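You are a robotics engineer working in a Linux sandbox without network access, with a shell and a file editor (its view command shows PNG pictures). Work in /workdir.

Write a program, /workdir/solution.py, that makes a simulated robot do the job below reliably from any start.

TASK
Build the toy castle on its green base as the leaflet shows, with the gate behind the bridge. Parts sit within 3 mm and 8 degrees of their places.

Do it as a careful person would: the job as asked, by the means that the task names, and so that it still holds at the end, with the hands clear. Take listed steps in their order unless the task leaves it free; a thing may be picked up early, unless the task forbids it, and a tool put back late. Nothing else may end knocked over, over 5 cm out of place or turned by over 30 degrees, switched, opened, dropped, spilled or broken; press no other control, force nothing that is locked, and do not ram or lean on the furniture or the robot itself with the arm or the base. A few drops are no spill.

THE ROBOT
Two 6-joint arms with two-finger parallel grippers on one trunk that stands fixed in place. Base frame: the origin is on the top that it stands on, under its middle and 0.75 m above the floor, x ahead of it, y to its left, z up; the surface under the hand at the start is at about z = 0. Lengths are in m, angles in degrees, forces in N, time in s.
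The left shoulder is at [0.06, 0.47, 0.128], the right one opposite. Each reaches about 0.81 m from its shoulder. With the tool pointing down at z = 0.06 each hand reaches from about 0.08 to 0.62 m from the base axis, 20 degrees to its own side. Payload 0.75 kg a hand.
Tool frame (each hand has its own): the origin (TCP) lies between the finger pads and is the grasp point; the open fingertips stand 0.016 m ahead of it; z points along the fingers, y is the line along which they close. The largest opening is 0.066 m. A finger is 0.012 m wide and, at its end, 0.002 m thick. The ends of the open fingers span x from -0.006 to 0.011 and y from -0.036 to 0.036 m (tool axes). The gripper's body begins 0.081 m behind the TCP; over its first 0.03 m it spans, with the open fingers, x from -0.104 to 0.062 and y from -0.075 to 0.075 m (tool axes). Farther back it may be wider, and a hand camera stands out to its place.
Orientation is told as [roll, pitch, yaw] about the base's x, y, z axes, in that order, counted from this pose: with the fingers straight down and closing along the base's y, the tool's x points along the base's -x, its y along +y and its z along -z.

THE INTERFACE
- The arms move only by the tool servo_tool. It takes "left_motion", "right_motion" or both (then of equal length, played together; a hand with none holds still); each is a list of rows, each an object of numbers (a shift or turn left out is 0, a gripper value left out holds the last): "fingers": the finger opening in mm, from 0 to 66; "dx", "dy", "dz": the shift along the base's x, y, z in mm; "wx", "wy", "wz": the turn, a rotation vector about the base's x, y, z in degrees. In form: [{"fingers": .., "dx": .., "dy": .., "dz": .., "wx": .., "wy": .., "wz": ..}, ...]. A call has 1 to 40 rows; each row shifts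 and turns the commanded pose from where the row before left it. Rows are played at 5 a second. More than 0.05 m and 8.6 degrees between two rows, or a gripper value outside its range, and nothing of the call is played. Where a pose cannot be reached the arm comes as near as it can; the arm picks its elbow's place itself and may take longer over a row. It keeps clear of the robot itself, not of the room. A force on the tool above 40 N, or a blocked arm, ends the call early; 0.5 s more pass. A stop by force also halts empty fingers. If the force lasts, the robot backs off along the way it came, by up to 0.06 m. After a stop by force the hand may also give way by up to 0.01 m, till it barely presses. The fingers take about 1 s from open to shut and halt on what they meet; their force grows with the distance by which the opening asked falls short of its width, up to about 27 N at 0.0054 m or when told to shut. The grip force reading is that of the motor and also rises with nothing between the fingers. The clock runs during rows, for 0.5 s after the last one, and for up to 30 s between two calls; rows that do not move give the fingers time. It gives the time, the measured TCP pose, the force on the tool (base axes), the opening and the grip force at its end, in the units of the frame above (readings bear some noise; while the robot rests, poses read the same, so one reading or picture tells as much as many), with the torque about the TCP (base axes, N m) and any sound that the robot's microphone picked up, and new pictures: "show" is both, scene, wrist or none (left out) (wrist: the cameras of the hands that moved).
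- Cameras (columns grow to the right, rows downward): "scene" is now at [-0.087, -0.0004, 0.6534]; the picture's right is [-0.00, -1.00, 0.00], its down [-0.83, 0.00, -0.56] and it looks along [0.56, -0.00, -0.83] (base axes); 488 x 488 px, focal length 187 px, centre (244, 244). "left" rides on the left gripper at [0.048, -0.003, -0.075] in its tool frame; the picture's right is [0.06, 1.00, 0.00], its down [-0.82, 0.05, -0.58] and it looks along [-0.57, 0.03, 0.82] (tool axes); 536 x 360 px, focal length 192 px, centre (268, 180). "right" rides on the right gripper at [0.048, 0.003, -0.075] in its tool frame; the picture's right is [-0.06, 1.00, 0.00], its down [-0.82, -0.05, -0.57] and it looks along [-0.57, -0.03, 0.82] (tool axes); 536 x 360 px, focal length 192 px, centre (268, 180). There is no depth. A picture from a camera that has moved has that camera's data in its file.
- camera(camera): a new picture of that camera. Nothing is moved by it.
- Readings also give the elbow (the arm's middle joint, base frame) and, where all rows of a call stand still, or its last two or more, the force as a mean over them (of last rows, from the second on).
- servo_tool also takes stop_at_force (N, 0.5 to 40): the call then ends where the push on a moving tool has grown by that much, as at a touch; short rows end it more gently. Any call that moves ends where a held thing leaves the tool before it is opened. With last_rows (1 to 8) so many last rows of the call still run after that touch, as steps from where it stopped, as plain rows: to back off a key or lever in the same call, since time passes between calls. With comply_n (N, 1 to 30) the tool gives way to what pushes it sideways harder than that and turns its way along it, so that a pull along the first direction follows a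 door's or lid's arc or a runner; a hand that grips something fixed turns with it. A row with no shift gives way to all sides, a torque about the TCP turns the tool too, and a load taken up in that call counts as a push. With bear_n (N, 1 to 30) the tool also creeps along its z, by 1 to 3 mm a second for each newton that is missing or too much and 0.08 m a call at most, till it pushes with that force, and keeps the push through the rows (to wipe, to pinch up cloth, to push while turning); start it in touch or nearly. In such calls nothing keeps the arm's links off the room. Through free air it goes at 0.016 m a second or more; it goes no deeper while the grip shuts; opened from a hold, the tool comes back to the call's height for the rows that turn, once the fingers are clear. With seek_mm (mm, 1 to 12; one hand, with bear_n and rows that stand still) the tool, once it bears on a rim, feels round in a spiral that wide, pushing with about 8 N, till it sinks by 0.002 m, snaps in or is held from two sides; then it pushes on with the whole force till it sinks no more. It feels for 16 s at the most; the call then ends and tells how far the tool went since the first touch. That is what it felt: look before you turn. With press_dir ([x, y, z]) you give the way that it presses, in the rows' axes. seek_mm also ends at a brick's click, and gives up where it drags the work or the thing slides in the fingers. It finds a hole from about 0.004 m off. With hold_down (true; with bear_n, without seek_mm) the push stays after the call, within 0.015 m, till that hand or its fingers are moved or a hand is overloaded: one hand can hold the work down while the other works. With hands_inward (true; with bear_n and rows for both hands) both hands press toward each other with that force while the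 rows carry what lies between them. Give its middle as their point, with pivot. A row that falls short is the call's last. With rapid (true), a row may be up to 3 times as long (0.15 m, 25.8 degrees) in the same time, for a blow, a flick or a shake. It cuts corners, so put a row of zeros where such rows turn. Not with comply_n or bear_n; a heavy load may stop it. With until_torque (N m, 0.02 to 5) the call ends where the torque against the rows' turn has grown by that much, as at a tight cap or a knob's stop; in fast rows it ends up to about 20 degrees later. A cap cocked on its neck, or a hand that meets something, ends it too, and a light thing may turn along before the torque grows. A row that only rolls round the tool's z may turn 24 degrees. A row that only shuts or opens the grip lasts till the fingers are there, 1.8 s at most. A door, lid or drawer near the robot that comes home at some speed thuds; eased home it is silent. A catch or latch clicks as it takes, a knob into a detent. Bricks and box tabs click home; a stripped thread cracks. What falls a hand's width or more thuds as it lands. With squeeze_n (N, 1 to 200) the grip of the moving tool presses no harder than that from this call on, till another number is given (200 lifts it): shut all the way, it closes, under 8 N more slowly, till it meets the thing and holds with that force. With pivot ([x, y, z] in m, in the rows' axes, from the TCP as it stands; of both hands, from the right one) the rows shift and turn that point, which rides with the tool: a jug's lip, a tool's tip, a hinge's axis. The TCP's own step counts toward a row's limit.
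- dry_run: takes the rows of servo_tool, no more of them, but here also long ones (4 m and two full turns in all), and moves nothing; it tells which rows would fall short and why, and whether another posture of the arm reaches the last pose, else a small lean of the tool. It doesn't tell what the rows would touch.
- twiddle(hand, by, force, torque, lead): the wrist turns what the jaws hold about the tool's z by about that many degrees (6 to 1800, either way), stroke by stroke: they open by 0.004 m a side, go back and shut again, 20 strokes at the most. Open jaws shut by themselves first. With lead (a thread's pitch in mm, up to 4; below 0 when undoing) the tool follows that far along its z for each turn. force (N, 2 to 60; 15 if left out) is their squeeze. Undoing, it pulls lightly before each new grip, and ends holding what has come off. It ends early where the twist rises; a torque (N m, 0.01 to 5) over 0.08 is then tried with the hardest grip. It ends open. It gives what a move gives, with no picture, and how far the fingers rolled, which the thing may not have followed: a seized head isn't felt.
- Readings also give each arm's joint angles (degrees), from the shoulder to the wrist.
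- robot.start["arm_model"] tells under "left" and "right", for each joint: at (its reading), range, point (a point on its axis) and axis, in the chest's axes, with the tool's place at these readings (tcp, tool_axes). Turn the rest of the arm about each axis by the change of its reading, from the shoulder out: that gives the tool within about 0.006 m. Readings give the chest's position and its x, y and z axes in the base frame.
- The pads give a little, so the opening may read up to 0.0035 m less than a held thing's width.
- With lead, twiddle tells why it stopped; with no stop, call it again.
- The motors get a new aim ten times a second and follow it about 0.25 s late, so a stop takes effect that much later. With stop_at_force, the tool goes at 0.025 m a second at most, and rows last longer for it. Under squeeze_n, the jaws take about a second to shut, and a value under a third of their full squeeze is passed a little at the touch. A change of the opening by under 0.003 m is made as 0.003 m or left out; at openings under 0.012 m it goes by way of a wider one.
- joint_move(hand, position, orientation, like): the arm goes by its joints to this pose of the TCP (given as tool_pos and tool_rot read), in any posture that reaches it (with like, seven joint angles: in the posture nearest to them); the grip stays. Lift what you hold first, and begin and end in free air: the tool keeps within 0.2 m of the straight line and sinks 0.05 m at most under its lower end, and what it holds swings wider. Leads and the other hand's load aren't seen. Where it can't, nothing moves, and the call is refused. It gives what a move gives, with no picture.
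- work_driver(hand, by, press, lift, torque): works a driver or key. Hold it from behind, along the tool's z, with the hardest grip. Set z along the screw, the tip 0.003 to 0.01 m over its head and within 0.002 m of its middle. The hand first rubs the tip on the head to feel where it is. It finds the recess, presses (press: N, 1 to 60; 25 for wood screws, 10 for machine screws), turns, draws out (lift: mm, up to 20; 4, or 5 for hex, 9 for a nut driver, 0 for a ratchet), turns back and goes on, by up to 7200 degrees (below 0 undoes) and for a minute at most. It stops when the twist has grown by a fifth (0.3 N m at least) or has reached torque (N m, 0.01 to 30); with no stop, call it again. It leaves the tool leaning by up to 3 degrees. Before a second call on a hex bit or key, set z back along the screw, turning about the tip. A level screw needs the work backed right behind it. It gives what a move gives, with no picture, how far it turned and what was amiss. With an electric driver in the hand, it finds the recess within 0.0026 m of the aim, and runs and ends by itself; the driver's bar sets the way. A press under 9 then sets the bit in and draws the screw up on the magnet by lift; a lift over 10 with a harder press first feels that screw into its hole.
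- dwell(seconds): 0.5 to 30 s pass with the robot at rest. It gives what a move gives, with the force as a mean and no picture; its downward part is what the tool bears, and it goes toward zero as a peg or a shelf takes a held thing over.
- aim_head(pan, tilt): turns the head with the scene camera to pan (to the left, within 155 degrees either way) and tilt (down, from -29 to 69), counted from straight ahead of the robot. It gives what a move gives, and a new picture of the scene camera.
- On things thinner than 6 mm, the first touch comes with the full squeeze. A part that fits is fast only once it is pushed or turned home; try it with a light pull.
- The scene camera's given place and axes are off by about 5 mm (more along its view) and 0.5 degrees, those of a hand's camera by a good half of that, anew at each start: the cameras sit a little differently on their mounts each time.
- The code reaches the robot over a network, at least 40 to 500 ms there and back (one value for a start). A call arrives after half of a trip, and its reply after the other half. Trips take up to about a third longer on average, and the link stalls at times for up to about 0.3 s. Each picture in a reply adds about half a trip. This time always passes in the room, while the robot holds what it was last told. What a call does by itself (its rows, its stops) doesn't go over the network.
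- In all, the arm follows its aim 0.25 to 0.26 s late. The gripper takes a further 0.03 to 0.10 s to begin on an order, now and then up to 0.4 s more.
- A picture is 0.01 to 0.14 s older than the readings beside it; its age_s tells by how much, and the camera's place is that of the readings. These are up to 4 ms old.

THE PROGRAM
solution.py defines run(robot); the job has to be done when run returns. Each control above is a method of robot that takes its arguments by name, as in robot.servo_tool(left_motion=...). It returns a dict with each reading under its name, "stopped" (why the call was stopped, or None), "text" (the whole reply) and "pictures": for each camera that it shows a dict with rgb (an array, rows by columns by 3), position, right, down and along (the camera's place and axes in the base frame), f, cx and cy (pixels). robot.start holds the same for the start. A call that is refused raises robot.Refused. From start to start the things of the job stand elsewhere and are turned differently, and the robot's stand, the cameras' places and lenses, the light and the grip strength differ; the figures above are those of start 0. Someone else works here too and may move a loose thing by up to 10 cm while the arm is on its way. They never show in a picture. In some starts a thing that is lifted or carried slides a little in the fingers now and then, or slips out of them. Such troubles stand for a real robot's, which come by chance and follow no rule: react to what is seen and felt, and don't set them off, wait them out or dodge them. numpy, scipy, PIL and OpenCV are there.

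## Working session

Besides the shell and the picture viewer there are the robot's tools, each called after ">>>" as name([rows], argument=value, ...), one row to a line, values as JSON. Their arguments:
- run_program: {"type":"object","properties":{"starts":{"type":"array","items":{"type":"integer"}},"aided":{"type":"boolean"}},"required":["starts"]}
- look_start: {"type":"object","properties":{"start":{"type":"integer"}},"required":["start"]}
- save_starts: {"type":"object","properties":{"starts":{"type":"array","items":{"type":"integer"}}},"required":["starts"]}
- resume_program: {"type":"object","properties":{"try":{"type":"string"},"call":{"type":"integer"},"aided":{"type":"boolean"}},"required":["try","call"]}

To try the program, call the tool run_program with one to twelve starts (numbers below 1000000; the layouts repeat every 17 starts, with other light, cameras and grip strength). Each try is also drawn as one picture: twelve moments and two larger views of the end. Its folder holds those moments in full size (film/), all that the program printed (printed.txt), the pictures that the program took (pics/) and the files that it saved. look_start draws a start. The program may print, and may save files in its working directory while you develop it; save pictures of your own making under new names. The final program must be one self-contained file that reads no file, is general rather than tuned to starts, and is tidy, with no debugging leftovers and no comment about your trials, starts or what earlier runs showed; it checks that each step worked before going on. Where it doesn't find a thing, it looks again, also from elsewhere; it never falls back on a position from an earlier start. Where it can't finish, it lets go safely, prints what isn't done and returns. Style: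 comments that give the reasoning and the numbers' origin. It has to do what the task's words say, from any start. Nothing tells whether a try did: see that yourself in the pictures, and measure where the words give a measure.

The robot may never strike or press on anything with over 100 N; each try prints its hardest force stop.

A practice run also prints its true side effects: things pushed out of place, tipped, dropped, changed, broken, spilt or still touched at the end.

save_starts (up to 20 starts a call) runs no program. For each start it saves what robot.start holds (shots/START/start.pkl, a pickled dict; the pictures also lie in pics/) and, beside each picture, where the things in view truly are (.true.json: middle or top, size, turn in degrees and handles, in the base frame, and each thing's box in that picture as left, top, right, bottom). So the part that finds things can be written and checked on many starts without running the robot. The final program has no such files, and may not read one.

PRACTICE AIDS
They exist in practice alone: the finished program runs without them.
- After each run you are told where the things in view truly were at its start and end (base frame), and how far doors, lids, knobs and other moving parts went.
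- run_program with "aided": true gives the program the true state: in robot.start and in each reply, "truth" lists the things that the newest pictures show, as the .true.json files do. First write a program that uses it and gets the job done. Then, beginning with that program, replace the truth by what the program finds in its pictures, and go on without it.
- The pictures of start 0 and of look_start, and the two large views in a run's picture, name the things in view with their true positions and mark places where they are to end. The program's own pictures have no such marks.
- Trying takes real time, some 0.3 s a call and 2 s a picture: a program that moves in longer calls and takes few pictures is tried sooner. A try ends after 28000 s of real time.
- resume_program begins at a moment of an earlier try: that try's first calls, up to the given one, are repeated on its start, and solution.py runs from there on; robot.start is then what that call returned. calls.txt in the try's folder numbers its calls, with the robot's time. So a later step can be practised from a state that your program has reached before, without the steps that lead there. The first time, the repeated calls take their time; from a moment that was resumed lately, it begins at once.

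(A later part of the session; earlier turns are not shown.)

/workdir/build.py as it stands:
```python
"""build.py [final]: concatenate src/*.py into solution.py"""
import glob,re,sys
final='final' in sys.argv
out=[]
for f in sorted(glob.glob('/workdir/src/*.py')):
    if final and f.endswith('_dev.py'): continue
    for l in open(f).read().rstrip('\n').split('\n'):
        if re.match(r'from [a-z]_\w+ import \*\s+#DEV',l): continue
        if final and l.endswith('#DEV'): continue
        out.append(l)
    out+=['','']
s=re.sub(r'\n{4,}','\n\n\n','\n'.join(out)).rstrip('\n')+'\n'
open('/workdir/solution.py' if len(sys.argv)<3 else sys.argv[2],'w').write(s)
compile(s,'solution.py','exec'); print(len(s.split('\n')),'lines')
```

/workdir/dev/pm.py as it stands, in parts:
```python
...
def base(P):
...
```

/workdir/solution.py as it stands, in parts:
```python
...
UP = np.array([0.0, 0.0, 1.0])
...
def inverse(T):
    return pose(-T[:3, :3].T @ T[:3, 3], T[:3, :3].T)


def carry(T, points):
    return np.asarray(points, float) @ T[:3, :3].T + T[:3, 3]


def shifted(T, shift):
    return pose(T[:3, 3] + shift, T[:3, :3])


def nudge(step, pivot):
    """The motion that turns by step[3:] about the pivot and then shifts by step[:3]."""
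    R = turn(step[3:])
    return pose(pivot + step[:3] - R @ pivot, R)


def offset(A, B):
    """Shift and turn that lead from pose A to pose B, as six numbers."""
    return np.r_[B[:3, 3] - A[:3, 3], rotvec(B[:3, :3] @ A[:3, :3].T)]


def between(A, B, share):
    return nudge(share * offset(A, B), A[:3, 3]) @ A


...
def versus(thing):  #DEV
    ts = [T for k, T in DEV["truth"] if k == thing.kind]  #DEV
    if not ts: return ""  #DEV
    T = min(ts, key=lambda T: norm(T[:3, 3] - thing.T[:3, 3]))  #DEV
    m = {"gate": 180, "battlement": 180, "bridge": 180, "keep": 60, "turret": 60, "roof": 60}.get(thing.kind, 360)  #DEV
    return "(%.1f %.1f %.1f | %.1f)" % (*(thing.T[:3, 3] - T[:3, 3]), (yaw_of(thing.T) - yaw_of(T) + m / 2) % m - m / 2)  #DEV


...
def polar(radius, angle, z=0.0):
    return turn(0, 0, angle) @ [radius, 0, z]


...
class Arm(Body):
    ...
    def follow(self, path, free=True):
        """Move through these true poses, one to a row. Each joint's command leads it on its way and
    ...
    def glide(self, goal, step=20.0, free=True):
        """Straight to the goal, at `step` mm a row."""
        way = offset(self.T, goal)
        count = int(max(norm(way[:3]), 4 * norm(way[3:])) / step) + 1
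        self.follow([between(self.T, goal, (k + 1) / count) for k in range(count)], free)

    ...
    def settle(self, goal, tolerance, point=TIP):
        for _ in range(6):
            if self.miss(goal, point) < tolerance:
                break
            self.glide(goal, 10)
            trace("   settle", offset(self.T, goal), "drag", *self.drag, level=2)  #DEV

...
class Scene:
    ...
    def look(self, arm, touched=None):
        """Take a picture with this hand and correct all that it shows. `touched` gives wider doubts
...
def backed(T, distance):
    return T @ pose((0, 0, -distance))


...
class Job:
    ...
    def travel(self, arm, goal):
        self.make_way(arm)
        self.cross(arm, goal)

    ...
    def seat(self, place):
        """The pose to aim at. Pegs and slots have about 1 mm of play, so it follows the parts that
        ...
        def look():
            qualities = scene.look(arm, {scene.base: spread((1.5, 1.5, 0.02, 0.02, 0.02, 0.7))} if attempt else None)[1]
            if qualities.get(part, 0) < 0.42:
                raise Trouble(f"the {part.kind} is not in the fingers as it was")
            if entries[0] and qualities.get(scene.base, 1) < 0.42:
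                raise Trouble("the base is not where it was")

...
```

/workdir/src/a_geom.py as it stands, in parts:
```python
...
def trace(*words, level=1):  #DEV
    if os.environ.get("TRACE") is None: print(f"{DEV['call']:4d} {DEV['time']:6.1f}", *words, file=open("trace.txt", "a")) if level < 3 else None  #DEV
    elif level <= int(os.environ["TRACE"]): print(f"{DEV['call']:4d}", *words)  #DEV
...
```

View /workdir/tmp/a.png

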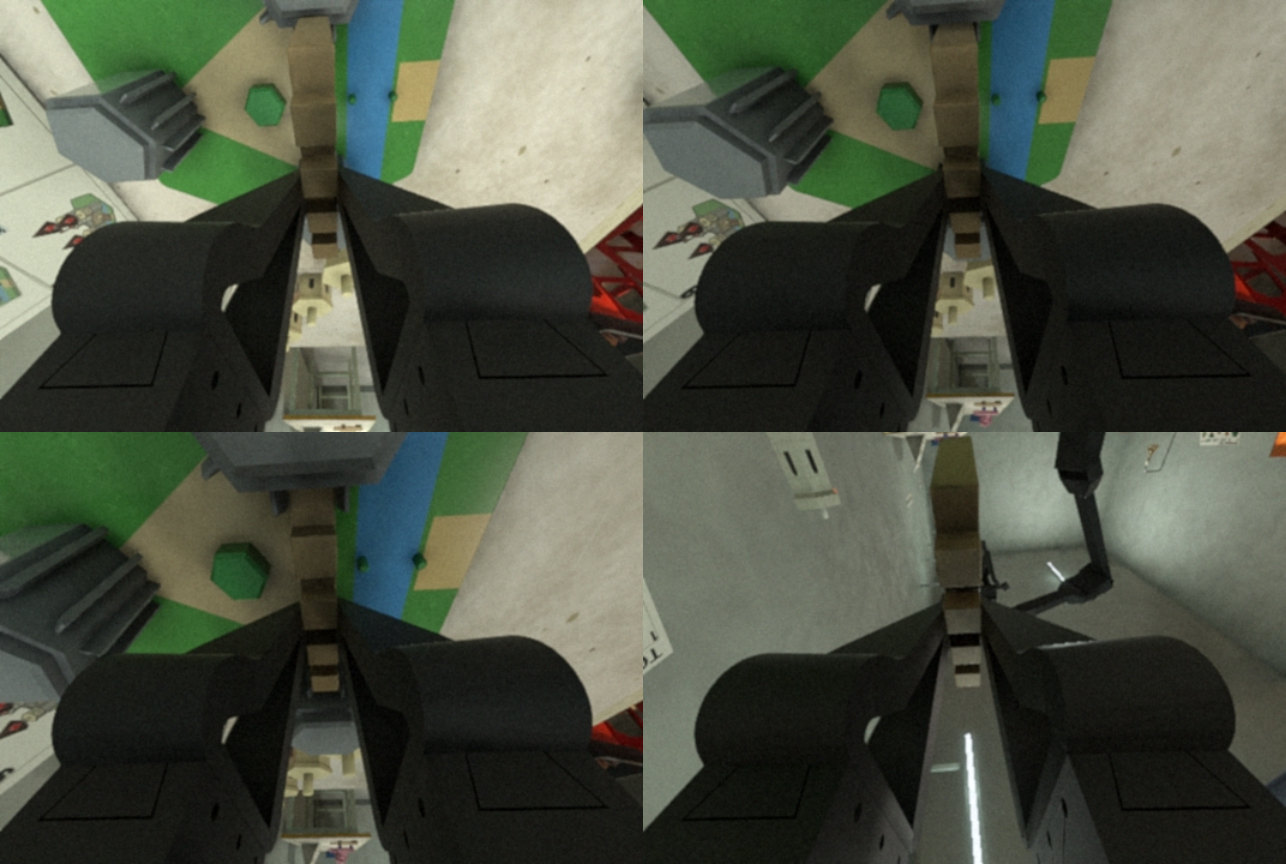

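```bash
cd /workdir && t(){ awk -v a=$2 -v b=$3 '$1>=a && $1<=b' runs/023_start$1/trace.txt | grep -v "tint 0\.[0-9]*$" | grep -v settle| sed -e 's/drag.*//' -e 's/  */ /g' -e 's/moved \[[^]]*\]//' | cut -c1-${4:-170}; echo; }; t 22 295 330; t 22 452 482; t 20 272 314; t 20 470 512
```

```text
 295 482.7 look right  base:0.74/454(2.7 -12.0 0.0 | -0.7) towe:0.80/88 towe:0.63/72 towe:0.66/261 gate:0.77/737
 295 482.7 grasp error [ 0.02 -0.87 0.89 0.21 -0.11 0.39] (2.7 -10.9 -0.0 | -0.3)
 296 485.2 closed 11.2 11.8 17.6
 300 492.2 look right  base:0.93/1041(2.7 -11.9 0.0 | -0.7) towe:0.71/206 towe:0.70/804 turr:0.60/128 gate*:0.72/568(2.8 -12.5 0.7 | 0.1)
 302 494.7 look right  base:0.94/1067(2.8 -11.9 0.0 | -0.6) towe:0.79/274 towe:0.73/1018 turr:0.76/159 gate*:0.72/538(3.3 -12.3 -0.3 | -0.0)
 302 494.7 hover error [-1.24 -0.07 2.12 0.07 0.4 0.28]
 306 501.4 entry error [-0.07 -0.52 -1.16 -0.17 0.14 0.16]
 307 503.5 down to 54.8 left [-0.92 -1.01 -4.72 -0.48 0.25 -0.07]
 310 506.7 look right  base:0.95/1065(2.9 -11.9 0.0 | -0.6) towe:0.74/300 towe:0.72/1002 turr:0.62/161 gate*:0.75/594(3.8 -10.9 0.9 | -0.7)
 310 506.7 hover error [-0.82 -1.46 -0.09 -1.68 0.26 0.15]
 314 513.4 entry error [-0.03 -0.11 0.08 0.08 0.02 -0.03]
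 315 515.4 down to 54.8 left [-0.85 -1.13 -2.95 -0.42 0.23 -0.04]
 316 517.3 down to 48.3 left [-2.17 2.79 -1.98 0.28 0.11 0.16]
 317 517.3 look right  base:0.94/1063(2.3 -11.8 0.0 | -0.7) towe:0.83/357 turr:0.58/75 towe:0.72/1105 turr:0.71/193 gate*:0.69/578(2.6 -5.9 10.0 | -0.3)
 317 517.3 is at 48.3 [ 1.24 6.09 3.65 12.05 0.08 -0.36]
 321 522.2 look right  base:0.93/865(2.3 -11.7 0.0 | -0.7) towe:0.76/400 turr:0.69/130 towe:0.71/795 turr:0.71/237 gate*:0.76/518(4.0 -10.1 -0.5 | -0.2)
 321 522.2 hover error [-1.6 -2.84 1.36 -1.06 1.34 0.37]
 321 522.2 TROUBLE the right arm cannot reach that far
 325 526.0 look right  base:0.92/848(2.3 -11.6 0.0 | -0.6) towe:0.76/436 turr:0.67/171 towe:0.70/820 turr:0.69/240 gate*:0.79/545(4.1 -11.3 -1.1 | -0.2)
 328 532.6 look right  base:0.80/381(2.5 -11.7 0.0 | -0.7) towe:0.59/101 gate*:0.81/604(2.7 -9.6 -0.1 | -0.6)
 330 534.8 look right  base:0.83/442(2.5 -11.7 0.0 | -0.6) towe:0.62/78 gate*:0.81/635(2.4 -9.8 0.2 | -0.3)
 330 534.8 hover error [-1.37 -0.25 -0.2 -0.47 0.04 0.3 ]

 452 728.9 look left  base:0.65/149(4.2 -10.9 0.1 | -1.0) brid:0.86/365 batt:0.87/470 roof:0.68/387
 454 731.5 look left  batt:0.82/683 roof:0.82/414
 454 731.5 grasp error [-0.31 0.25 -0.43 0.01 -0.32 0.24] (1.2 -12.2 -0.0 | 0.1)
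 455 734.0 closed 11.2 11.8 19.2
 459 741.5 look left  base:0.98/472(3.5 -10.6 0.1 | -0.7) keep:0.77/261 towe:0.87/962 towe:0.69/144 brid:0.89/142 batt:0.80/327 roof:0.75/164 roof:0.79/235 gate:0.98/87 b
 461 743.9 look left  base:0.93/576(3.5 -10.5 0.1 | -0.6) keep:0.75/230 towe:0.86/952 towe:0.73/84 brid:0.86/142 batt:0.79/323 roof:0.76/132 roof:0.88/333 gate:0.82/148 b
 461 743.9 hover error [-2.17 -0.76 0.46 -0.03 0.06 -0.19]
 462 746.0 entry error [-0.33 -0.36 0.61 -0.06 0.03 -0.09]
 463 748.1 down to 54.8 left [ 0.4 -1.5 0.91 -0.3 -0.07 -0.02]
 464 749.8 down to 48.3 left [ 0.28 -0.4 1.34 -0.26 -0.22 -0.13]
 465 749.8 look left  base:0.94/664(3.5 -10.5 0.1 | -0.6) keep:0.71/216 towe:0.83/978 towe:0.87/328 brid:0.89/127 batt:0.89/263 roof:0.69/87 roof:0.82/172 gate:0.88/345 b
 465 749.8 is at 48.3 [-0.49 0.92 -1.01 0.35 0.33 -0.34]
 467 754.3 down to 0 left [ 0.09 0.42 -0.09 -0.09 0.07 0.22]
 468 754.3 look left  base:0.97/249(3.5 -10.5 0.1 | -0.6) towe:0.78/570 towe:0.81/162 towe:0.98/534 gate:0.93/744 batt*:0.84/226(0.1 -8.9 4.6 | 1.4)
 468 754.3 is at 0 [-5.03 2.09 4.65 9.31 16.09 1.64]
 470 758.5 TROUBLE the battlement has slid too far in the fingers
 473 760.7 look left  base:1.00/235(3.5 -10.5 0.1 | -0.7) towe:0.86/769 towe:0.72/224 brid:0.80/103 batt:0.82/325 roof:0.81/233 roof:0.76/118 gate:0.91/188 batt*:0.65/513
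 477 772.1 look left  base:0.77/458(3.5 -10.6 0.1 | -0.7) batt*:0.69/564(3.5 -11.8 2.4 | -0.6)
 479 774.2 look left  base:0.75/434(3.6 -10.5 0.1 | -0.7) batt*:0.72/573(3.7 -11.9 2.6 | -0.3)
 479 774.2 hover error [-0.74 -2.1 -0.6 -0.08 -0.15 0.28]
 481 777.7 entry error [-0.31 -0.38 -1.23 0.23 0.19 0.37]
 482 779.4 down to 0 left [-0.22 0.89 -2.26 0.33 0.22 -0.06]

 273 393.2 look right  base:0.93/725(2.1 -5.0 0.1 | -0.4) gate:0.88/508 towe:0.75/314 turr:0.86/175 turr:0.70/387 turr:0.84/108 towe:0.80/969 brid:0.89/534 batt*:0.82/657
 273 393.2 hover error [-1.26 -1.99 -1.75 -0.35 0.07 0.1 ]
 274 394.9 entry error [-0.73 -0.39 0.03 0.02 -0.06 -0.19]
 275 396.7 down to 54.8 left [ 1.02 -0.17 -1.47 0.03 -0.06 -0.11]
 276 398.5 down to 48.3 left [ 2.24 -0.23 -2.53 0.16 0.12 -0.25]
 277 398.5 look right  base:0.91/734(2.2 -5.2 0.1 | -0.4) gate:0.86/620 towe:0.81/383 turr:0.76/380 towe:0.83/1083 brid:0.88/578 roof:0.91/83 batt*:0.86/554(8.4 -1.5 9.6 
 277 398.5 is at 48.3 [ 5.19 4.13 3.19 6.12 -11.12 0.55]
 281 402.8 look right  base:0.92/794(2.2 -5.1 0.1 | -0.4) gate:0.82/548 towe:0.81/522 turr:0.79/153 turr:0.76/233 towe:0.81/825 brid:0.87/449 roof:0.72/278 batt*:0.82/578
 281 402.8 hover error [ 0.61 0.45 3.48 -0.44 0.23 0.33]
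 282 404.5 entry error [ 0.77 0.56 0.34 0.2 -0.19 -0.1 ]
 283 406.5 down to 54.8 left [-0.61 0.25 4.76 0.33 -0.26 0.43]
 284 407.9 down to 48.3 left [-0.66 0.44 1.69 0.37 -0.13 0.35]
 285 407.9 look right  base:0.92/785(2.0 -4.9 0.1 | -0.4) gate:0.89/702 towe:0.84/569 turr:0.79/212 towe:0.82/1070 brid:0.87/484 roof:0.76/255 batt*:0.86/548(2.4 -4.5 -0.
 285 407.9 is at 48.3 [ 0.25 -0.73 -2.07 -0.31 0.2 -0.67]
 287 411.9 down to 0 left [-1.49 0.69 -1.3 0.29 0.23 0.38]
 288 411.9 look right  base:0.91/664(1.8 -4.6 0.1 | -0.4) gate:0.84/1018 towe:0.81/463 towe:0.74/818 towe:0.66/354 brid:0.90/382 roof:0.64/115 batt*:0.84/528(1.9 -4.1 -0.
 288 411.9 is at 0 [ 0.71 -0.89 1.71 -0.06 0.25 -1.34]
 289 413.6 TROUBLE the right arm cannot reach that far
 297 425.0 base [322.87 3.75 0.06] -3.627318017201772 (1.9 -5.3 0.1 | -0.6)
 301 430.7 look right  base:0.87/497(1.5 -4.6 0.1 | -0.4) keep:0.75/266 gate:0.86/81 towe:0.70/272 towe:0.63/221 towe:0.37/147 brid:0.79/331 batt:0.68/105 roof:1.00/78
 301 430.7 look right  base:0.87/506(1.5 -4.5 0.1 | -0.4) keep:0.74/267 gate:0.85/77 towe:0.70/276 towe:0.62/225 brid:0.79/332 batt:0.69/116 roof:1.00/78
 307 439.9 look left  base:0.86/523(1.5 -4.4 0.1 | -0.4) keep:0.72/532 gate:0.77/125 towe:0.57/164 towe:0.71/344 towe:0.52/187 batt:0.64/96 roof:0.69/157
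 307 439.9 sits gate [-0.31 1.21 -0.32 -0.19 -0.14 -0.38] (1.7 -4.7 -0.3 | 0.3) (1.5 -4.4 0.1 | -0.4)
 308 439.9 look left  base:0.86/539(1.5 -4.3 0.1 | -0.3) keep:0.71/530 gate:0.73/131 towe:0.58/165 towe:0.70/346 towe:0.70/212(1.9 -4.1 0.1 | 1.1) batt:0.65/95 roof:0.66/
 308 439.9 sits tower [ 0.35 0.3 0.02 0.01 0.03 -1.64] (1.9 -4.1 0.1 | 1.1) (1.5 -4.3 0.1 | -0.3)
 314 449.0 MOVE battlement lean 0>0 start pitch [14.65 -0.21] w 11.8 right detour cost 0.4 from [341.12 -31.53 11.41] to [ 210. -160. 0.] pitch [15. -0.] grip cost 0

 471 679.5 look left  base:0.94/559(2.2 -4.1 0.1 | -0.4) keep:0.73/72 gate:0.81/174 towe:0.80/980 flag:0.84/154 batt:0.81/305 roof:0.64/222 roof:0.83/128 batt*:0.89/550(3
 471 679.5 hover error [ 0.99 -0.84 3.54 -0.26 0.02 -0.07]
 476 686.9 entry error [ 0.01 0.01 0.77 -0.26 -0.05 0.3 ]
 477 688.8 down to 54.8 left [-1.68 1.18 -3.31 0.15 0.42 0.35]
 478 690.6 down to 48.3 left [-2.79 1.54 -4.69 0.46 0.59 0.15]
 481 694.0 look left  base:0.93/536(2.2 -4.1 0.1 | -0.4) keep:0.78/72 gate:0.74/145 towe:0.82/969 flag:0.85/164 batt:0.79/303 roof:0.65/230 roof:0.79/148 batt*:0.91/444(-
 481 694.0 hover error [ 5.63 -5.41 0.29 -6.08 -9.37 0.19]
 489 703.8 look left  base:0.97/393(2.4 -4.2 0.1 | -0.4) gate:0.98/130 towe:0.85/784 flag:0.90/78 towe:0.61/100 brid:0.79/119 batt:0.86/336 roof:0.65/325 roof:0.60/170 ba
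 489 703.8 hover error [ 0.94 -1.58 0.53 -0.34 -0.1 0. ]
 492 708.3 entry error [-0.31 0.03 -0.74 -0.1 0.15 -0.23]
 493 710.1 down to 54.8 left [-0.4 0.19 0.77 -0.32 0.11 -0.16]
 494 711.7 down to 48.3 left [-0.05 -1.02 1.64 -0.24 -0.02 -0.03]
 495 711.7 look left  base:0.97/532(2.3 -3.8 0.1 | -0.4) gate:0.96/358 towe:0.86/648 flag:0.87/35 towe:0.65/89 brid:0.71/77 batt:0.77/336 roof:0.50/213 roof:0.26/110 batt
 495 711.7 look left  base:0.97/532(2.3 -3.8 0.1 | -0.4) gate:0.96/360 towe:0.86/650 flag:0.75/45 towe:0.65/89 brid:0.70/77 batt:0.77/336 roof:0.51/213 batt*:0.88/463(2.7
 495 711.7 recheck roof [ 310.53 -340.53 -0. ] 0.26 -> 0.00 tint 0.82 [0. 0. 0. 0. 0. 0.]
 495 711.7 FORGET roof [ 310.53 -340.53 -0. ]
 495 711.7 is at 48.3 [ 0.25 0.94 -1.38 0.22 0.04 0.22]
 497 715.9 down to 0 left [-1.73 1.74 -6.04 0.57 0.46 -0.28]
 499 718.6 TROUBLE the battlement has slid too far in the fingers
 502 720.6 look left  base:0.97/312(2.5 -3.8 0.1 | -0.4) towe:0.89/779 flag:0.83/56 towe:0.73/134 brid:0.81/130 batt:0.83/353 roof:0.74/341 batt*:0.85/443(2.8 -3.4 -0.3 |
 506 731.5 look left  batt*:0.90/492(0.4 -4.4 0.7 | -0.4)
 508 733.2 look left  batt*:0.95/495(0.8 -4.4 0.7 | -0.3)
 508 733.2 hover error [ 1.17 -0.55 0.34 -0.08 0.17 0.34]
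 512 739.0 entry error [-0.2 -0.23 -0.92 0.11 0.1 0.31]
```

```bash
cd /workdir && cat > dev/w1.py <<'E'
"""tries per placement"""
import sys,glob,re,collections
st=collections.defaultdict(list)
for d in sorted(sum((glob.glob(f'/workdir/runs/{p}*') for p in sys.argv[1:]),[])):
    cur=None
    for l in open(d+'/trace.txt'):
        if 'MOVE' in l:
            if cur: st[cur[0]].append(cur[1])
            w=l.split(); cur=[w[3]+(' L' if ' left ' in l else ' R')*(w[3]=='battlement'),''] if ' direct ' in l else None
        elif cur and 'entry error' in l: cur[1]+='e'
        elif cur and 'down to' in l: cur[1]+='.'
        elif cur and 'TROUBLE' in l:
            st[cur[0]].append(cur[1]+'!'); cur=None
    if cur: st[cur[0]].append(cur[1])
for k,v in st.items():
    v=[x for x in v if x.strip('!')]
    print(k,len(v),'first try',sum(x.count('e')==1 and '!' not in x for x in v),'| others:',' '.join(x for x in v if x.count('e')!=1 or '!' in x))
E
python dev/w1.py 015 016 017 018 019 020 023
```

```text
tower 53 first try 49 | others: e.e. e.e. e.e. e.e.e.
gate 21 first try 12 | others: e.e.e.e.e... e..e... e..! e..e..e... e..e... e.e..e.e.e.e.e.e.! e.e.e... e.e...! e.e..!
battlement R 18 first try 13 | others: e.e... e.e.e... e.e..e..e..e..e.e..e...! e..e.e..e... e.e...
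battlement L 19 first try 12 | others: e.e... e.e... e..e.! e.e... e..e...! e...! e..e...
keep 15 first try 14 | others: e.e.
bridge 14 first try 14 | others: 
turret 45 first try 43 | others: e.e.e. e.e.
flag 15 first try 13 | others: e.e.e. e.e.
roof 42 first try 40 | others: e.e.. e..e..
```

```bash
cd /workdir && cat dev/x_roof.py | head -40; grep -n "MOVE" runs/023_start19/trace.txt | cut -c1-100; ls runs/023_start19/snaps; grep -n "MOVE" runs/023_start20/trace.txt | cut -c1-100 | head -12; ls runs/023_start20/snaps
```

```text
def run(robot):
    global SQUEEZE
    robot = Logged(robot); job = Job(robot); scene = job.scene; job.survey(); arm = job.arms[1]
    for w, pitch, SQUEEZE in TESTS:
        try:
            part = min((p for p in scene.parts if p.kind == "roof"), key=lambda p: norm(p.T[:2, 3] - [320, -212]))
            st = Stand(scene, part, part.T)
            gs = [g for g in grips("roof") if g.width == w and g.cost < ROUGH and abs(np.degrees(np.arcsin(-(part.T @ g.T)[2, 0])) - pitch) < 2]
            g = min(gs, key=lambda g: st.strain(arm, g) + st.crowding(arm, g))
            job.take(Move(0, arm, part, g, None)); a = arm.opening
            arm.play([{"dx": 0.0}] * 5)
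            RES.setdefault((w, pitch, SQUEEZE), []).append(round(w - arm.opening, 1))
            arm.glide(shifted(arm.T, -29 * UP), 10); job.let_go(arm); scene.look(arm, {part: 9 * scene.doubt(part)})
        except Trouble as t:
            RES.setdefault((w, pitch, SQUEEZE), []).append("X" if "left the" in str(t) else "?")
            if arm.held:
                job.let_go(arm); scene.look(arm, {part: spread((10, 10, .02, .02, .02, 10))})
            if scene.missing(): job.hunt()
    robot.save()
    for k in sorted(RES): print(k, *RES[k])
RES = {}
33:  60  108.7 MOVE tower lean 0>0 start pitch [22.49 -0.01] w 52.1 left direct cost 1.4 from [158.2
52:  85  150.2 MOVE tower lean 0>0 start pitch [22.5  0. ] w 52.1 left direct cost 2.7 from [248.43 
76: 122  235.0 MOVE tower lean 0>0 start pitch [15.   -0.01] w 52.1 left direct cost 3.2 from [232.9
93: 146  274.9 MOVE tower lean 0>0 start pitch [14.99  0.  ] w 52.1 left direct cost 0.4 from [146.9
110: 173  318.7 MOVE gate lean 0>0 start pitch [15.01 -0.02] w 11.8 right direct cost 0.5 from [111.
188: 272  478.4 MOVE gate lean 0>0 start pitch [ 7.5  -0.02] w 11.8 left direct cost 0.3 from [171.0
232: 323  562.1 MOVE battlement lean 0>0 start pitch [15. -0.] w 11.8 right direct cost 0.5 from [ 2
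278: 373  647.1 MOVE battlement lean 0>0 start pitch [-0.   -0.01] w 11.8 right detour cost 4.9 from
298: 404  693.8 MOVE battlement lean 0>0 start pitch [30.01  0.  ] w 11.8 left direct cost 4.2 from 
321: 433  742.6 MOVE keep lean 0>0 start pitch [22.53  0.06] w 34.2 left direct cost 0.2 from [453.3
348: 476  805.9 MOVE bridge lean 0>0 start pitch [22.5   0.02] w 43.6 right direct cost 3.1 from [ 4
367: 505  854.9 MOVE turret lean 0>0 start pitch [37.5 -0. ] w 52.2 left direct cost 5.0 from [305.3
383: 529  894.6 MOVE turret lean 0>0 start pitch [30.  0.] w 52.2 left direct cost 2.8 from [288.24 
401: 555  938.5 MOVE turret lean 0>0 start pitch [15. -0.] w 52.2 left direct cost 0.7 from [363.16 
420: 582  983.8 MOVE flag lean 0>0 start pitch [22.5 -0. ] w 14.5 left direct cost 2.1 from [438.52 
438: 611 1031.9 MOVE roof lean 0>0 start pitch [30.  0.] w 37 right direct cost 2.1 from [ 321.11 -3
465: 661 1114.5 MOVE roof lean 0>0 start pitch [30. -0.] w 37 right direct cost 2.1 from [ 417.86 -4
491: 693 1169.8 MOVE roof lean 0>0 start pitch [30. -0.] w 45 right direct cost 2.5 from [ 318.15 -3
510: 720 1215.2 MOVE roof lean 0>0 start pitch [22.5  -0.01] w 45 right direct cost 0.2 from [ 315.8
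0054.pkl
0082.pkl
0119.pkl
0143.pkl
0166.pkl
0269.pkl
0317.pkl
0370.pkl
0397.pkl
0430.pkl
0470.pkl
0499.pkl
0526.pkl
0552.pkl
0579.pkl
0605.pkl
0658.pkl
0690.pkl
0717.pkl
0745.pkl
34:  59   92.5 MOVE tower lean 0>0 start pitch [15.01  0.  ] w 52.1 left direct cost 1.6 from [138.1
39:  73  109.6 MOVE tower lean 0>0 start pitch [22.5  0. ] w 52.1 left direct cost 0.7 from [118.46 
62: 104  156.5 MOVE tower lean 0>0 start pitch [15.01  0.  ] w 52.1 left direct cost 1.2 from [255.2
91: 139  205.8 MOVE tower lean 0>0 start pitch [14.99  0.  ] w 52.1 left direct cost 0.7 from [137.9
111: 167  248.0 MOVE gate lean 0>0 start pitch [ 7.49 -0.  ] w 11.8 right direct cost 0.3 from [ 146
134: 196  286.7 MOVE battlement lean 0>0 start pitch [7.5 0. ] w 11.8 right direct cost 0.4 from [ 1
236: 314  449.0 MOVE battlement lean 0>0 start pitch [14.65 -0.21] w 11.8 right detour cost 0.4 from
254: 341  484.3 MOVE battlement lean 0>0 start pitch [7.51 0.  ] w 11.8 right direct cost 0.2 from [
334: 423  613.2 MOVE battlement lean 0>0 start pitch [  7.21 -16.  ] w 11.8 right detour cost 11.0 f
353: 455  654.6 MOVE battlement lean 0>0 start pitch [30.  0.] w 11.8 left direct cost 4.3 from [ 19
427: 549  798.3 MOVE battlement lean 0>0 start pitch [7.49 0.01] w 11.8 left direct cost 0.2 from [1
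454: 581  839.3 MOVE keep lean 0>0 start pitch [15.03  0.05] w 34.2 left direct cost 0.2 from [429.2
0053.pkl
0070.pkl
0101.pkl
0136.pkl
0160.pkl
0193.pkl
0308.pkl
0338.pkl
0417.pkl
0448.pkl
0546.pkl
0578.pkl
0605.pkl
0640.pkl
0668.pkl
0706.pkl
0735.pkl
0761.pkl
0802.pkl
0854.pkl
0884.pkl
0917.pkl
0949.pkl
```

```bash
cd /workdir && cat > dev/x_wall.py <<'E'


def sink(arm, goal, radius, rate, per=6):
    count = int((arm.T[2, 3] - goal[2, 3]) / rate) + 1
    path = [between(arm.T, goal, (k + 1) / count) for k in range(count)]
    path = [nudge(np.r_[0, 0, 0, polar(np.degrees(radius / 240), 360 / per * k)], backed(T, 200)[:3, 3]) @ T for k, T in enumerate(path)]
    arm.follow(path + [goal], False)


def xput(self, arm, seat, entries):
    part, scene, hover = arm.held, self.scene, entries[0] + 4
    aside = np.zeros(3); res = collections.defaultdict(list)
    def above(h): return shifted(seat(), h * UP + aside) @ inverse(part.T) @ arm.T
    def ends(): return carry(inverse(seat()) @ part.T, [(-47, 0, 0), (47, 0, 0)])
    self.travel(arm, above(hover + 15)); scene.look(arm)
    try:
        for n in range(COUNT):
            mode = MODES[n % len(MODES)]
            if n % len(MODES) == 0: off = self.chance.normal(0, SD, 3) * [1, 1, 0]
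            aside = off
            arm.glide(above(hover), 10); scene.look(arm)
            arm.settle(above(hover), 0.9, carry(inverse(arm.T), part.T[:3, 3]))
            e0 = ends(); rel = inverse(arm.T) @ part.T
            if mode[0] == 0: arm.glide(above(entries[-1] - 6), mode[1], False)
            else: sink(arm, above(entries[-1] - 6), *mode)
            scene.look(arm); e = ends()
            ok = e[:, 2].max() < entries[-1] - 1.5
            tilt = offset(rel, inverse(arm.T) @ part.T)[4]
            res[mode].append(f"{'+' if ok else '-'}{abs(tilt):.0f}")
            trace("TRIAL", mode, ok, "start", e0[:, 0].mean().round(1), e0[:, 1], "end", e[:, 0].mean().round(1), e[:, 1], e[:, 2], "tilt", round(tilt, 1), "base", scene.base.T[:2, 3], versus(scene.base))
            arm.glide(shifted(arm.T, (hover + 3 - e[:, 2].min()) * UP), 10, False)
    except Trouble as t:
        print(t)
    for k in res: print(k, *res[k])
    raise SystemExit if False else KeyError("done")


Job.put = xput
E
python build.py && (cat dev/x_wall.py; echo "COUNT, SD, MODES = 36, 0.7, [(0, 4), (1.3, 0.5), (2.2, 0.5)]") >> solution.py && echo /workdir/runs/023_start19/snaps/0166.pkl > resume.txt
```

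```text
2247 lines
```

>>> resume_program(try="023_start19", call=166, aided=true)

```text
start 19: the program ran to its end; ended at 569 s after 136 calls; force stops 0; side effects: castle gate is still touched; castle roof is still touched; picture: runs/024_start19/film.png
truly, at the start (base frame, m): castle base middle [0.369, 0.009, 0.013], turned -89.0 degrees; grey tower middle [0.154, 0.165, 0.035], turned -77.0 degrees; cream turret middle [0.311, 0.21, 0.035], turned -64.0 degrees; brown roof middle [0.319, -0.222, 0.05], turned -69.0 degrees; grey tower middle [0.166, 0.317, 0.035], turned 11.0 degrees; cream turret middle [0.294, 0.299, 0.035], turned -94.0 degrees; brown roof middle [0.323, -0.332, 0.05], turned -60.0 degrees; grey tower middle [0.249, 0.43, 0.035], turned 162.0 degrees; cream turret middle [0.369, 0.416, 0.035], turned -83.0 degrees; brown roof middle [0.419, -0.48, 0.05], turned -86.0 degrees; beige gate middle [0.116, -0.039, 0.029], turned -68.0 degrees; grey battlement middle [0.215, -0.291, 0.029], turned -58.0 degrees; grey battlement middle [0.135, -0.301, 0.029], turned -99.0 degrees; white keep middle [0.459, 0.209, 0.07], turned -87.0 degrees; red flag middle [0.439, 0.282, 0.035], turned -123.0 degrees; brown bridge middle [0.422, -0.208, 0.009], turned -113.0 degrees
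truly, at the end (base frame, m): castle base middle [0.369, 0.009, 0.013], turned -89.0 degrees; grey tower middle [0.326, 0.078, 0.047], turned -91.0 degrees; cream turret middle [0.311, 0.21, 0.035], turned -64.0 degrees; brown roof middle [0.318, -0.223, 0.05], turned -69.0 degrees; grey tower middle [0.45, 0.011, 0.047], turned 151.0 degrees; cream turret middle [0.294, 0.299, 0.035], turned -94.0 degrees; brown roof middle [0.323, -0.332, 0.05], turned -60.0 degrees; grey tower middle [0.331, -0.062, 0.047], turned 32.0 degrees; cream turret middle [0.369, 0.416, 0.035], turned -83.0 degrees; brown roof middle [0.419, -0.48, 0.05], turned -86.0 degrees; beige gate middle [0.331, -0.001, 0.129], turned -87.0 degrees; grey battlement middle [0.215, -0.291, 0.029], turned -58.0 degrees; grey battlement middle [0.135, -0.301, 0.029], turned -99.0 degrees; white keep middle [0.459, 0.209, 0.07], turned -87.0 degrees; red flag middle [0.439, 0.282, 0.035], turned -123.0 degrees; brown bridge middle [0.422, -0.208, 0.009], turned -113.0 degrees
stopped in row 10 (right hand): the arm was blocked (forearm on something outside); the commanded pose is now the measured one
(0, 4) -3 -0 -12 -6 -2
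(1.3, 0.5) -8 -1 -0 +5
(2.2, 0.5) -9 -0 +0 -3
Traceback (most recent call last):
  File "solution.py", line 2239, in run
    restore(open("/workdir/resume.txt").read().strip(), robot).build(False)
    ~~~~~~~~~~~~~~~~~~~~~~~~~~~~~~~~~~~~~~~~~~~~~~~~~~~~~~~~~~~~~~~~^^^^^^^
  File "solution.py", line 2127, in build
    if not self.step(shaken):
           ~~~~~~~~~^^^^^^^^
  File "solution.py", line 2106, in step
    self.fill(place)
    ~~~~~~~~~^^^^^^^
  File "solution.py", line 2054, in fill
    self.put(arm, lambda: self.seat(place) @ twin, place.entries)
    ~~~~~~~~^^^^^^^^^^^^^^^^^^^^^^^^^^^^^^^^^^^^^^^^^^^^^^^^^^^^^
  File "solution.py", line 2281, in xput
    raise SystemExit if False else KeyError("done")
KeyError: 'done'
```

```bash
cd /workdir && grep -E "TRIAL" runs/024_start19/trace.txt | sed -e 's/  */ /g' | cut -c1-200; grep -E " look" runs/024_start19/trace.txt | sed -e 's/  */ /g' -e 's/moved \[[^]]*\]//' | cut -c1-150 | head -14
```

```text
 194 359.6 TRIAL (0, 4) False start 0.2 [1.17 1.08] end -0.0 [2.05 1.6 ] [55.41 51.47] tilt 3.0 base [364.65 11.3 ] (-4.3 2.3 0.0 | 0.4)
 203 377.8 TRIAL (1.3, 0.5) False start -0.6 [1.87 2.17] end -3.9 [1.42 1.11] [61.76 50.2 ] tilt 7.6 base [364.82 11.08] (-4.2 2.1 0.0 | 0.5)
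 213 398.5 TRIAL (2.2, 0.5) False start -0.4 [2.44 2.23] end -5.8 [1.04 0.94] [62.97 49.18] tilt 9.1 base [365.02 11.25] (-4.0 3.3 0.0 | 0.5)
 220 408.2 TRIAL (0, 4) False start -0.6 [0.82 1.27] end 2.4 [-0.79 -4.9 ] [56.81 58.07] tilt -0.1 base [364.99 11.27] (-4.0 3.3 0.0 | 0.5)
 228 425.3 TRIAL (1.3, 0.5) False start -0.5 [-0.19 -0.1 ] end -0.0 [0.67 4.24] [54.42 53.63] tilt 0.9 base [364.99 11.24] (-4.0 3.2 0.0 | 0.5)
 237 444.0 TRIAL (2.2, 0.5) False start -0.3 [1.18 1.1 ] end -0.0 [1.32 0.44] [58.83 58.49] tilt 0.5 base [365.04 11.22] (-4.0 3.2 0.0 | 0.5)
 245 455.1 TRIAL (0, 4) False start 0.2 [-1.01 -0.92] end -3.8 [-0.68 1.56] [62.4 44.09] tilt 11.6 base [365.05 11.21] (-4.0 3.2 0.0 | 0.5)
 254 473.5 TRIAL (1.3, 0.5) False start 0.2 [-0.5 -0.02] end 3.1 [0.52 0.14] [60.16 61.59] tilt 0.1 base [365.14 11.07] (-3.9 3.1 0.0 | 0.7)
 261 489.0 TRIAL (2.2, 0.5) True start 0.6 [-0.25 0. ] end 0.2 [ 0.69 -0.9 ] [47.46 47.34] tilt -0.2 base [365.09 11.34] (-3.9 3.3 0.0 | 0.6)
 268 498.4 TRIAL (0, 4) False start -1.1 [-1.16 -1.1 ] end -3.0 [-0.22 -0.35] [55.1 46.74] tilt 5.6 base [364.92 11.44] (-4.1 3.4 0.0 | 0.6)
 275 514.5 TRIAL (1.3, 0.5) True start -1.1 [-0.66 -0.97] end -4.0 [-0.91 0.31] [53.03 45.84] tilt 4.8 base [364.57 11.16] (-4.4 3.2 0.0 | 0.4)
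 281 528.7 TRIAL (2.2, 0.5) False start -0.8 [-0.77 -1.23] end -0.4 [-0.58 -0.52] [50.56 55.36] tilt -2.6 base [364.57 10.97] (-4.4 3.0 0.0 | 0.3)
 289 539.5 TRIAL (0, 4) False start 0.7 [-0.78 -0.8 ] end -2.0 [-1.04 -0.1 ] [61.28 57.91] tilt 1.9 base [364.71 10.93] (-4.3 2.9 0.0 | 0.4)
 178 333.0 look right  base:0.87/791(-4.6 2.3 0.0 | 0.5) gate:0.87/655 towe:0.70/329
 180 335.8 look right  base:0.85/459(-4.8 2.2 0.0 | 0.3) gate:0.80/619
 185 345.3 look right  base:0.95/1055(-4.6 2.2 0.0 | 0.4) towe:0.79/867 towe:0.81/79 towe:0.85/96 gate*:0.83/493(-4.2 3.5 -0.4 | -0.4)
 187 348.0 look right  base:0.96/1091(-4.5 2.2 0.0 | 0.4) towe:0.87/1136 towe:0.79/237 gate*:0.77/459(-4.6 1.2 1.6 | -0.3)
 194 359.6 look right  base:0.96/1069(-4.3 2.3 0.0 | 0.4) towe:0.86/1216 towe:0.86/239 gate*:0.91/595(-3.2 2.8 0.4 | 0.2)
 197 363.8 look right  base:0.94/1115(-4.3 2.0 0.0 | 0.5) towe:0.84/1164 towe:0.85/219 gate*:0.88/552(-4.1 3.4 -0.8 | -0.5)
 203 377.8 look right  base:0.95/1094(-4.2 2.1 0.0 | 0.5) towe:0.84/1199 towe:0.86/71 towe:0.68/104 gate*:0.89/620(-4.4 -0.4 5.0 | 0.4)
 206 382.5 look right  base:0.93/1080(-4.1 2.2 0.0 | 0.5) towe:0.87/1188 towe:0.83/108 gate*:0.92/604(-3.6 4.3 -0.8 | 0.4)
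 213 398.5 look right  base:0.94/1099(-4.0 3.3 0.0 | 0.5) towe:0.83/1171 towe:0.87/96 gate*:0.89/427(-4.2 -2.1 6.1 | 0.1)
 216 403.3 look right  base:0.93/968(-4.0 3.2 0.0 | 0.5) keep:0.80/96 towe:0.82/1063 towe:0.87/225 gate*:0.84/427(-3.8 3.0 0.3 | -1.0)
 220 408.2 look right  base:0.94/1028(-4.0 3.3 0.0 | 0.5) keep:0.77/99 towe:0.81/1008 towe:0.78/179 gate*:0.62/407(-0.8 4.6 4.5 | -3.2)
 223 412.5 look right  base:0.94/1004(-4.0 3.2 0.0 | 0.5) keep:0.73/111 towe:0.82/941 towe:0.77/124 gate*:0.63/413(-2.6 3.3 4.7 | -2.3)
 228 425.3 look right  base:0.94/1065(-4.0 3.2 0.0 | 0.5) keep:0.85/150 towe:0.81/890 towe:0.70/105 gate*:0.60/417(-2.6 2.9 7.0 | -2.1)
 231 429.6 look right  base:0.94/915(-4.0 3.3 0.0 | 0.5) keep:0.73/114 towe:0.83/971 towe:0.72/184 gate*:0.66/415(-3.5 2.6 7.0 | -1.1)
```

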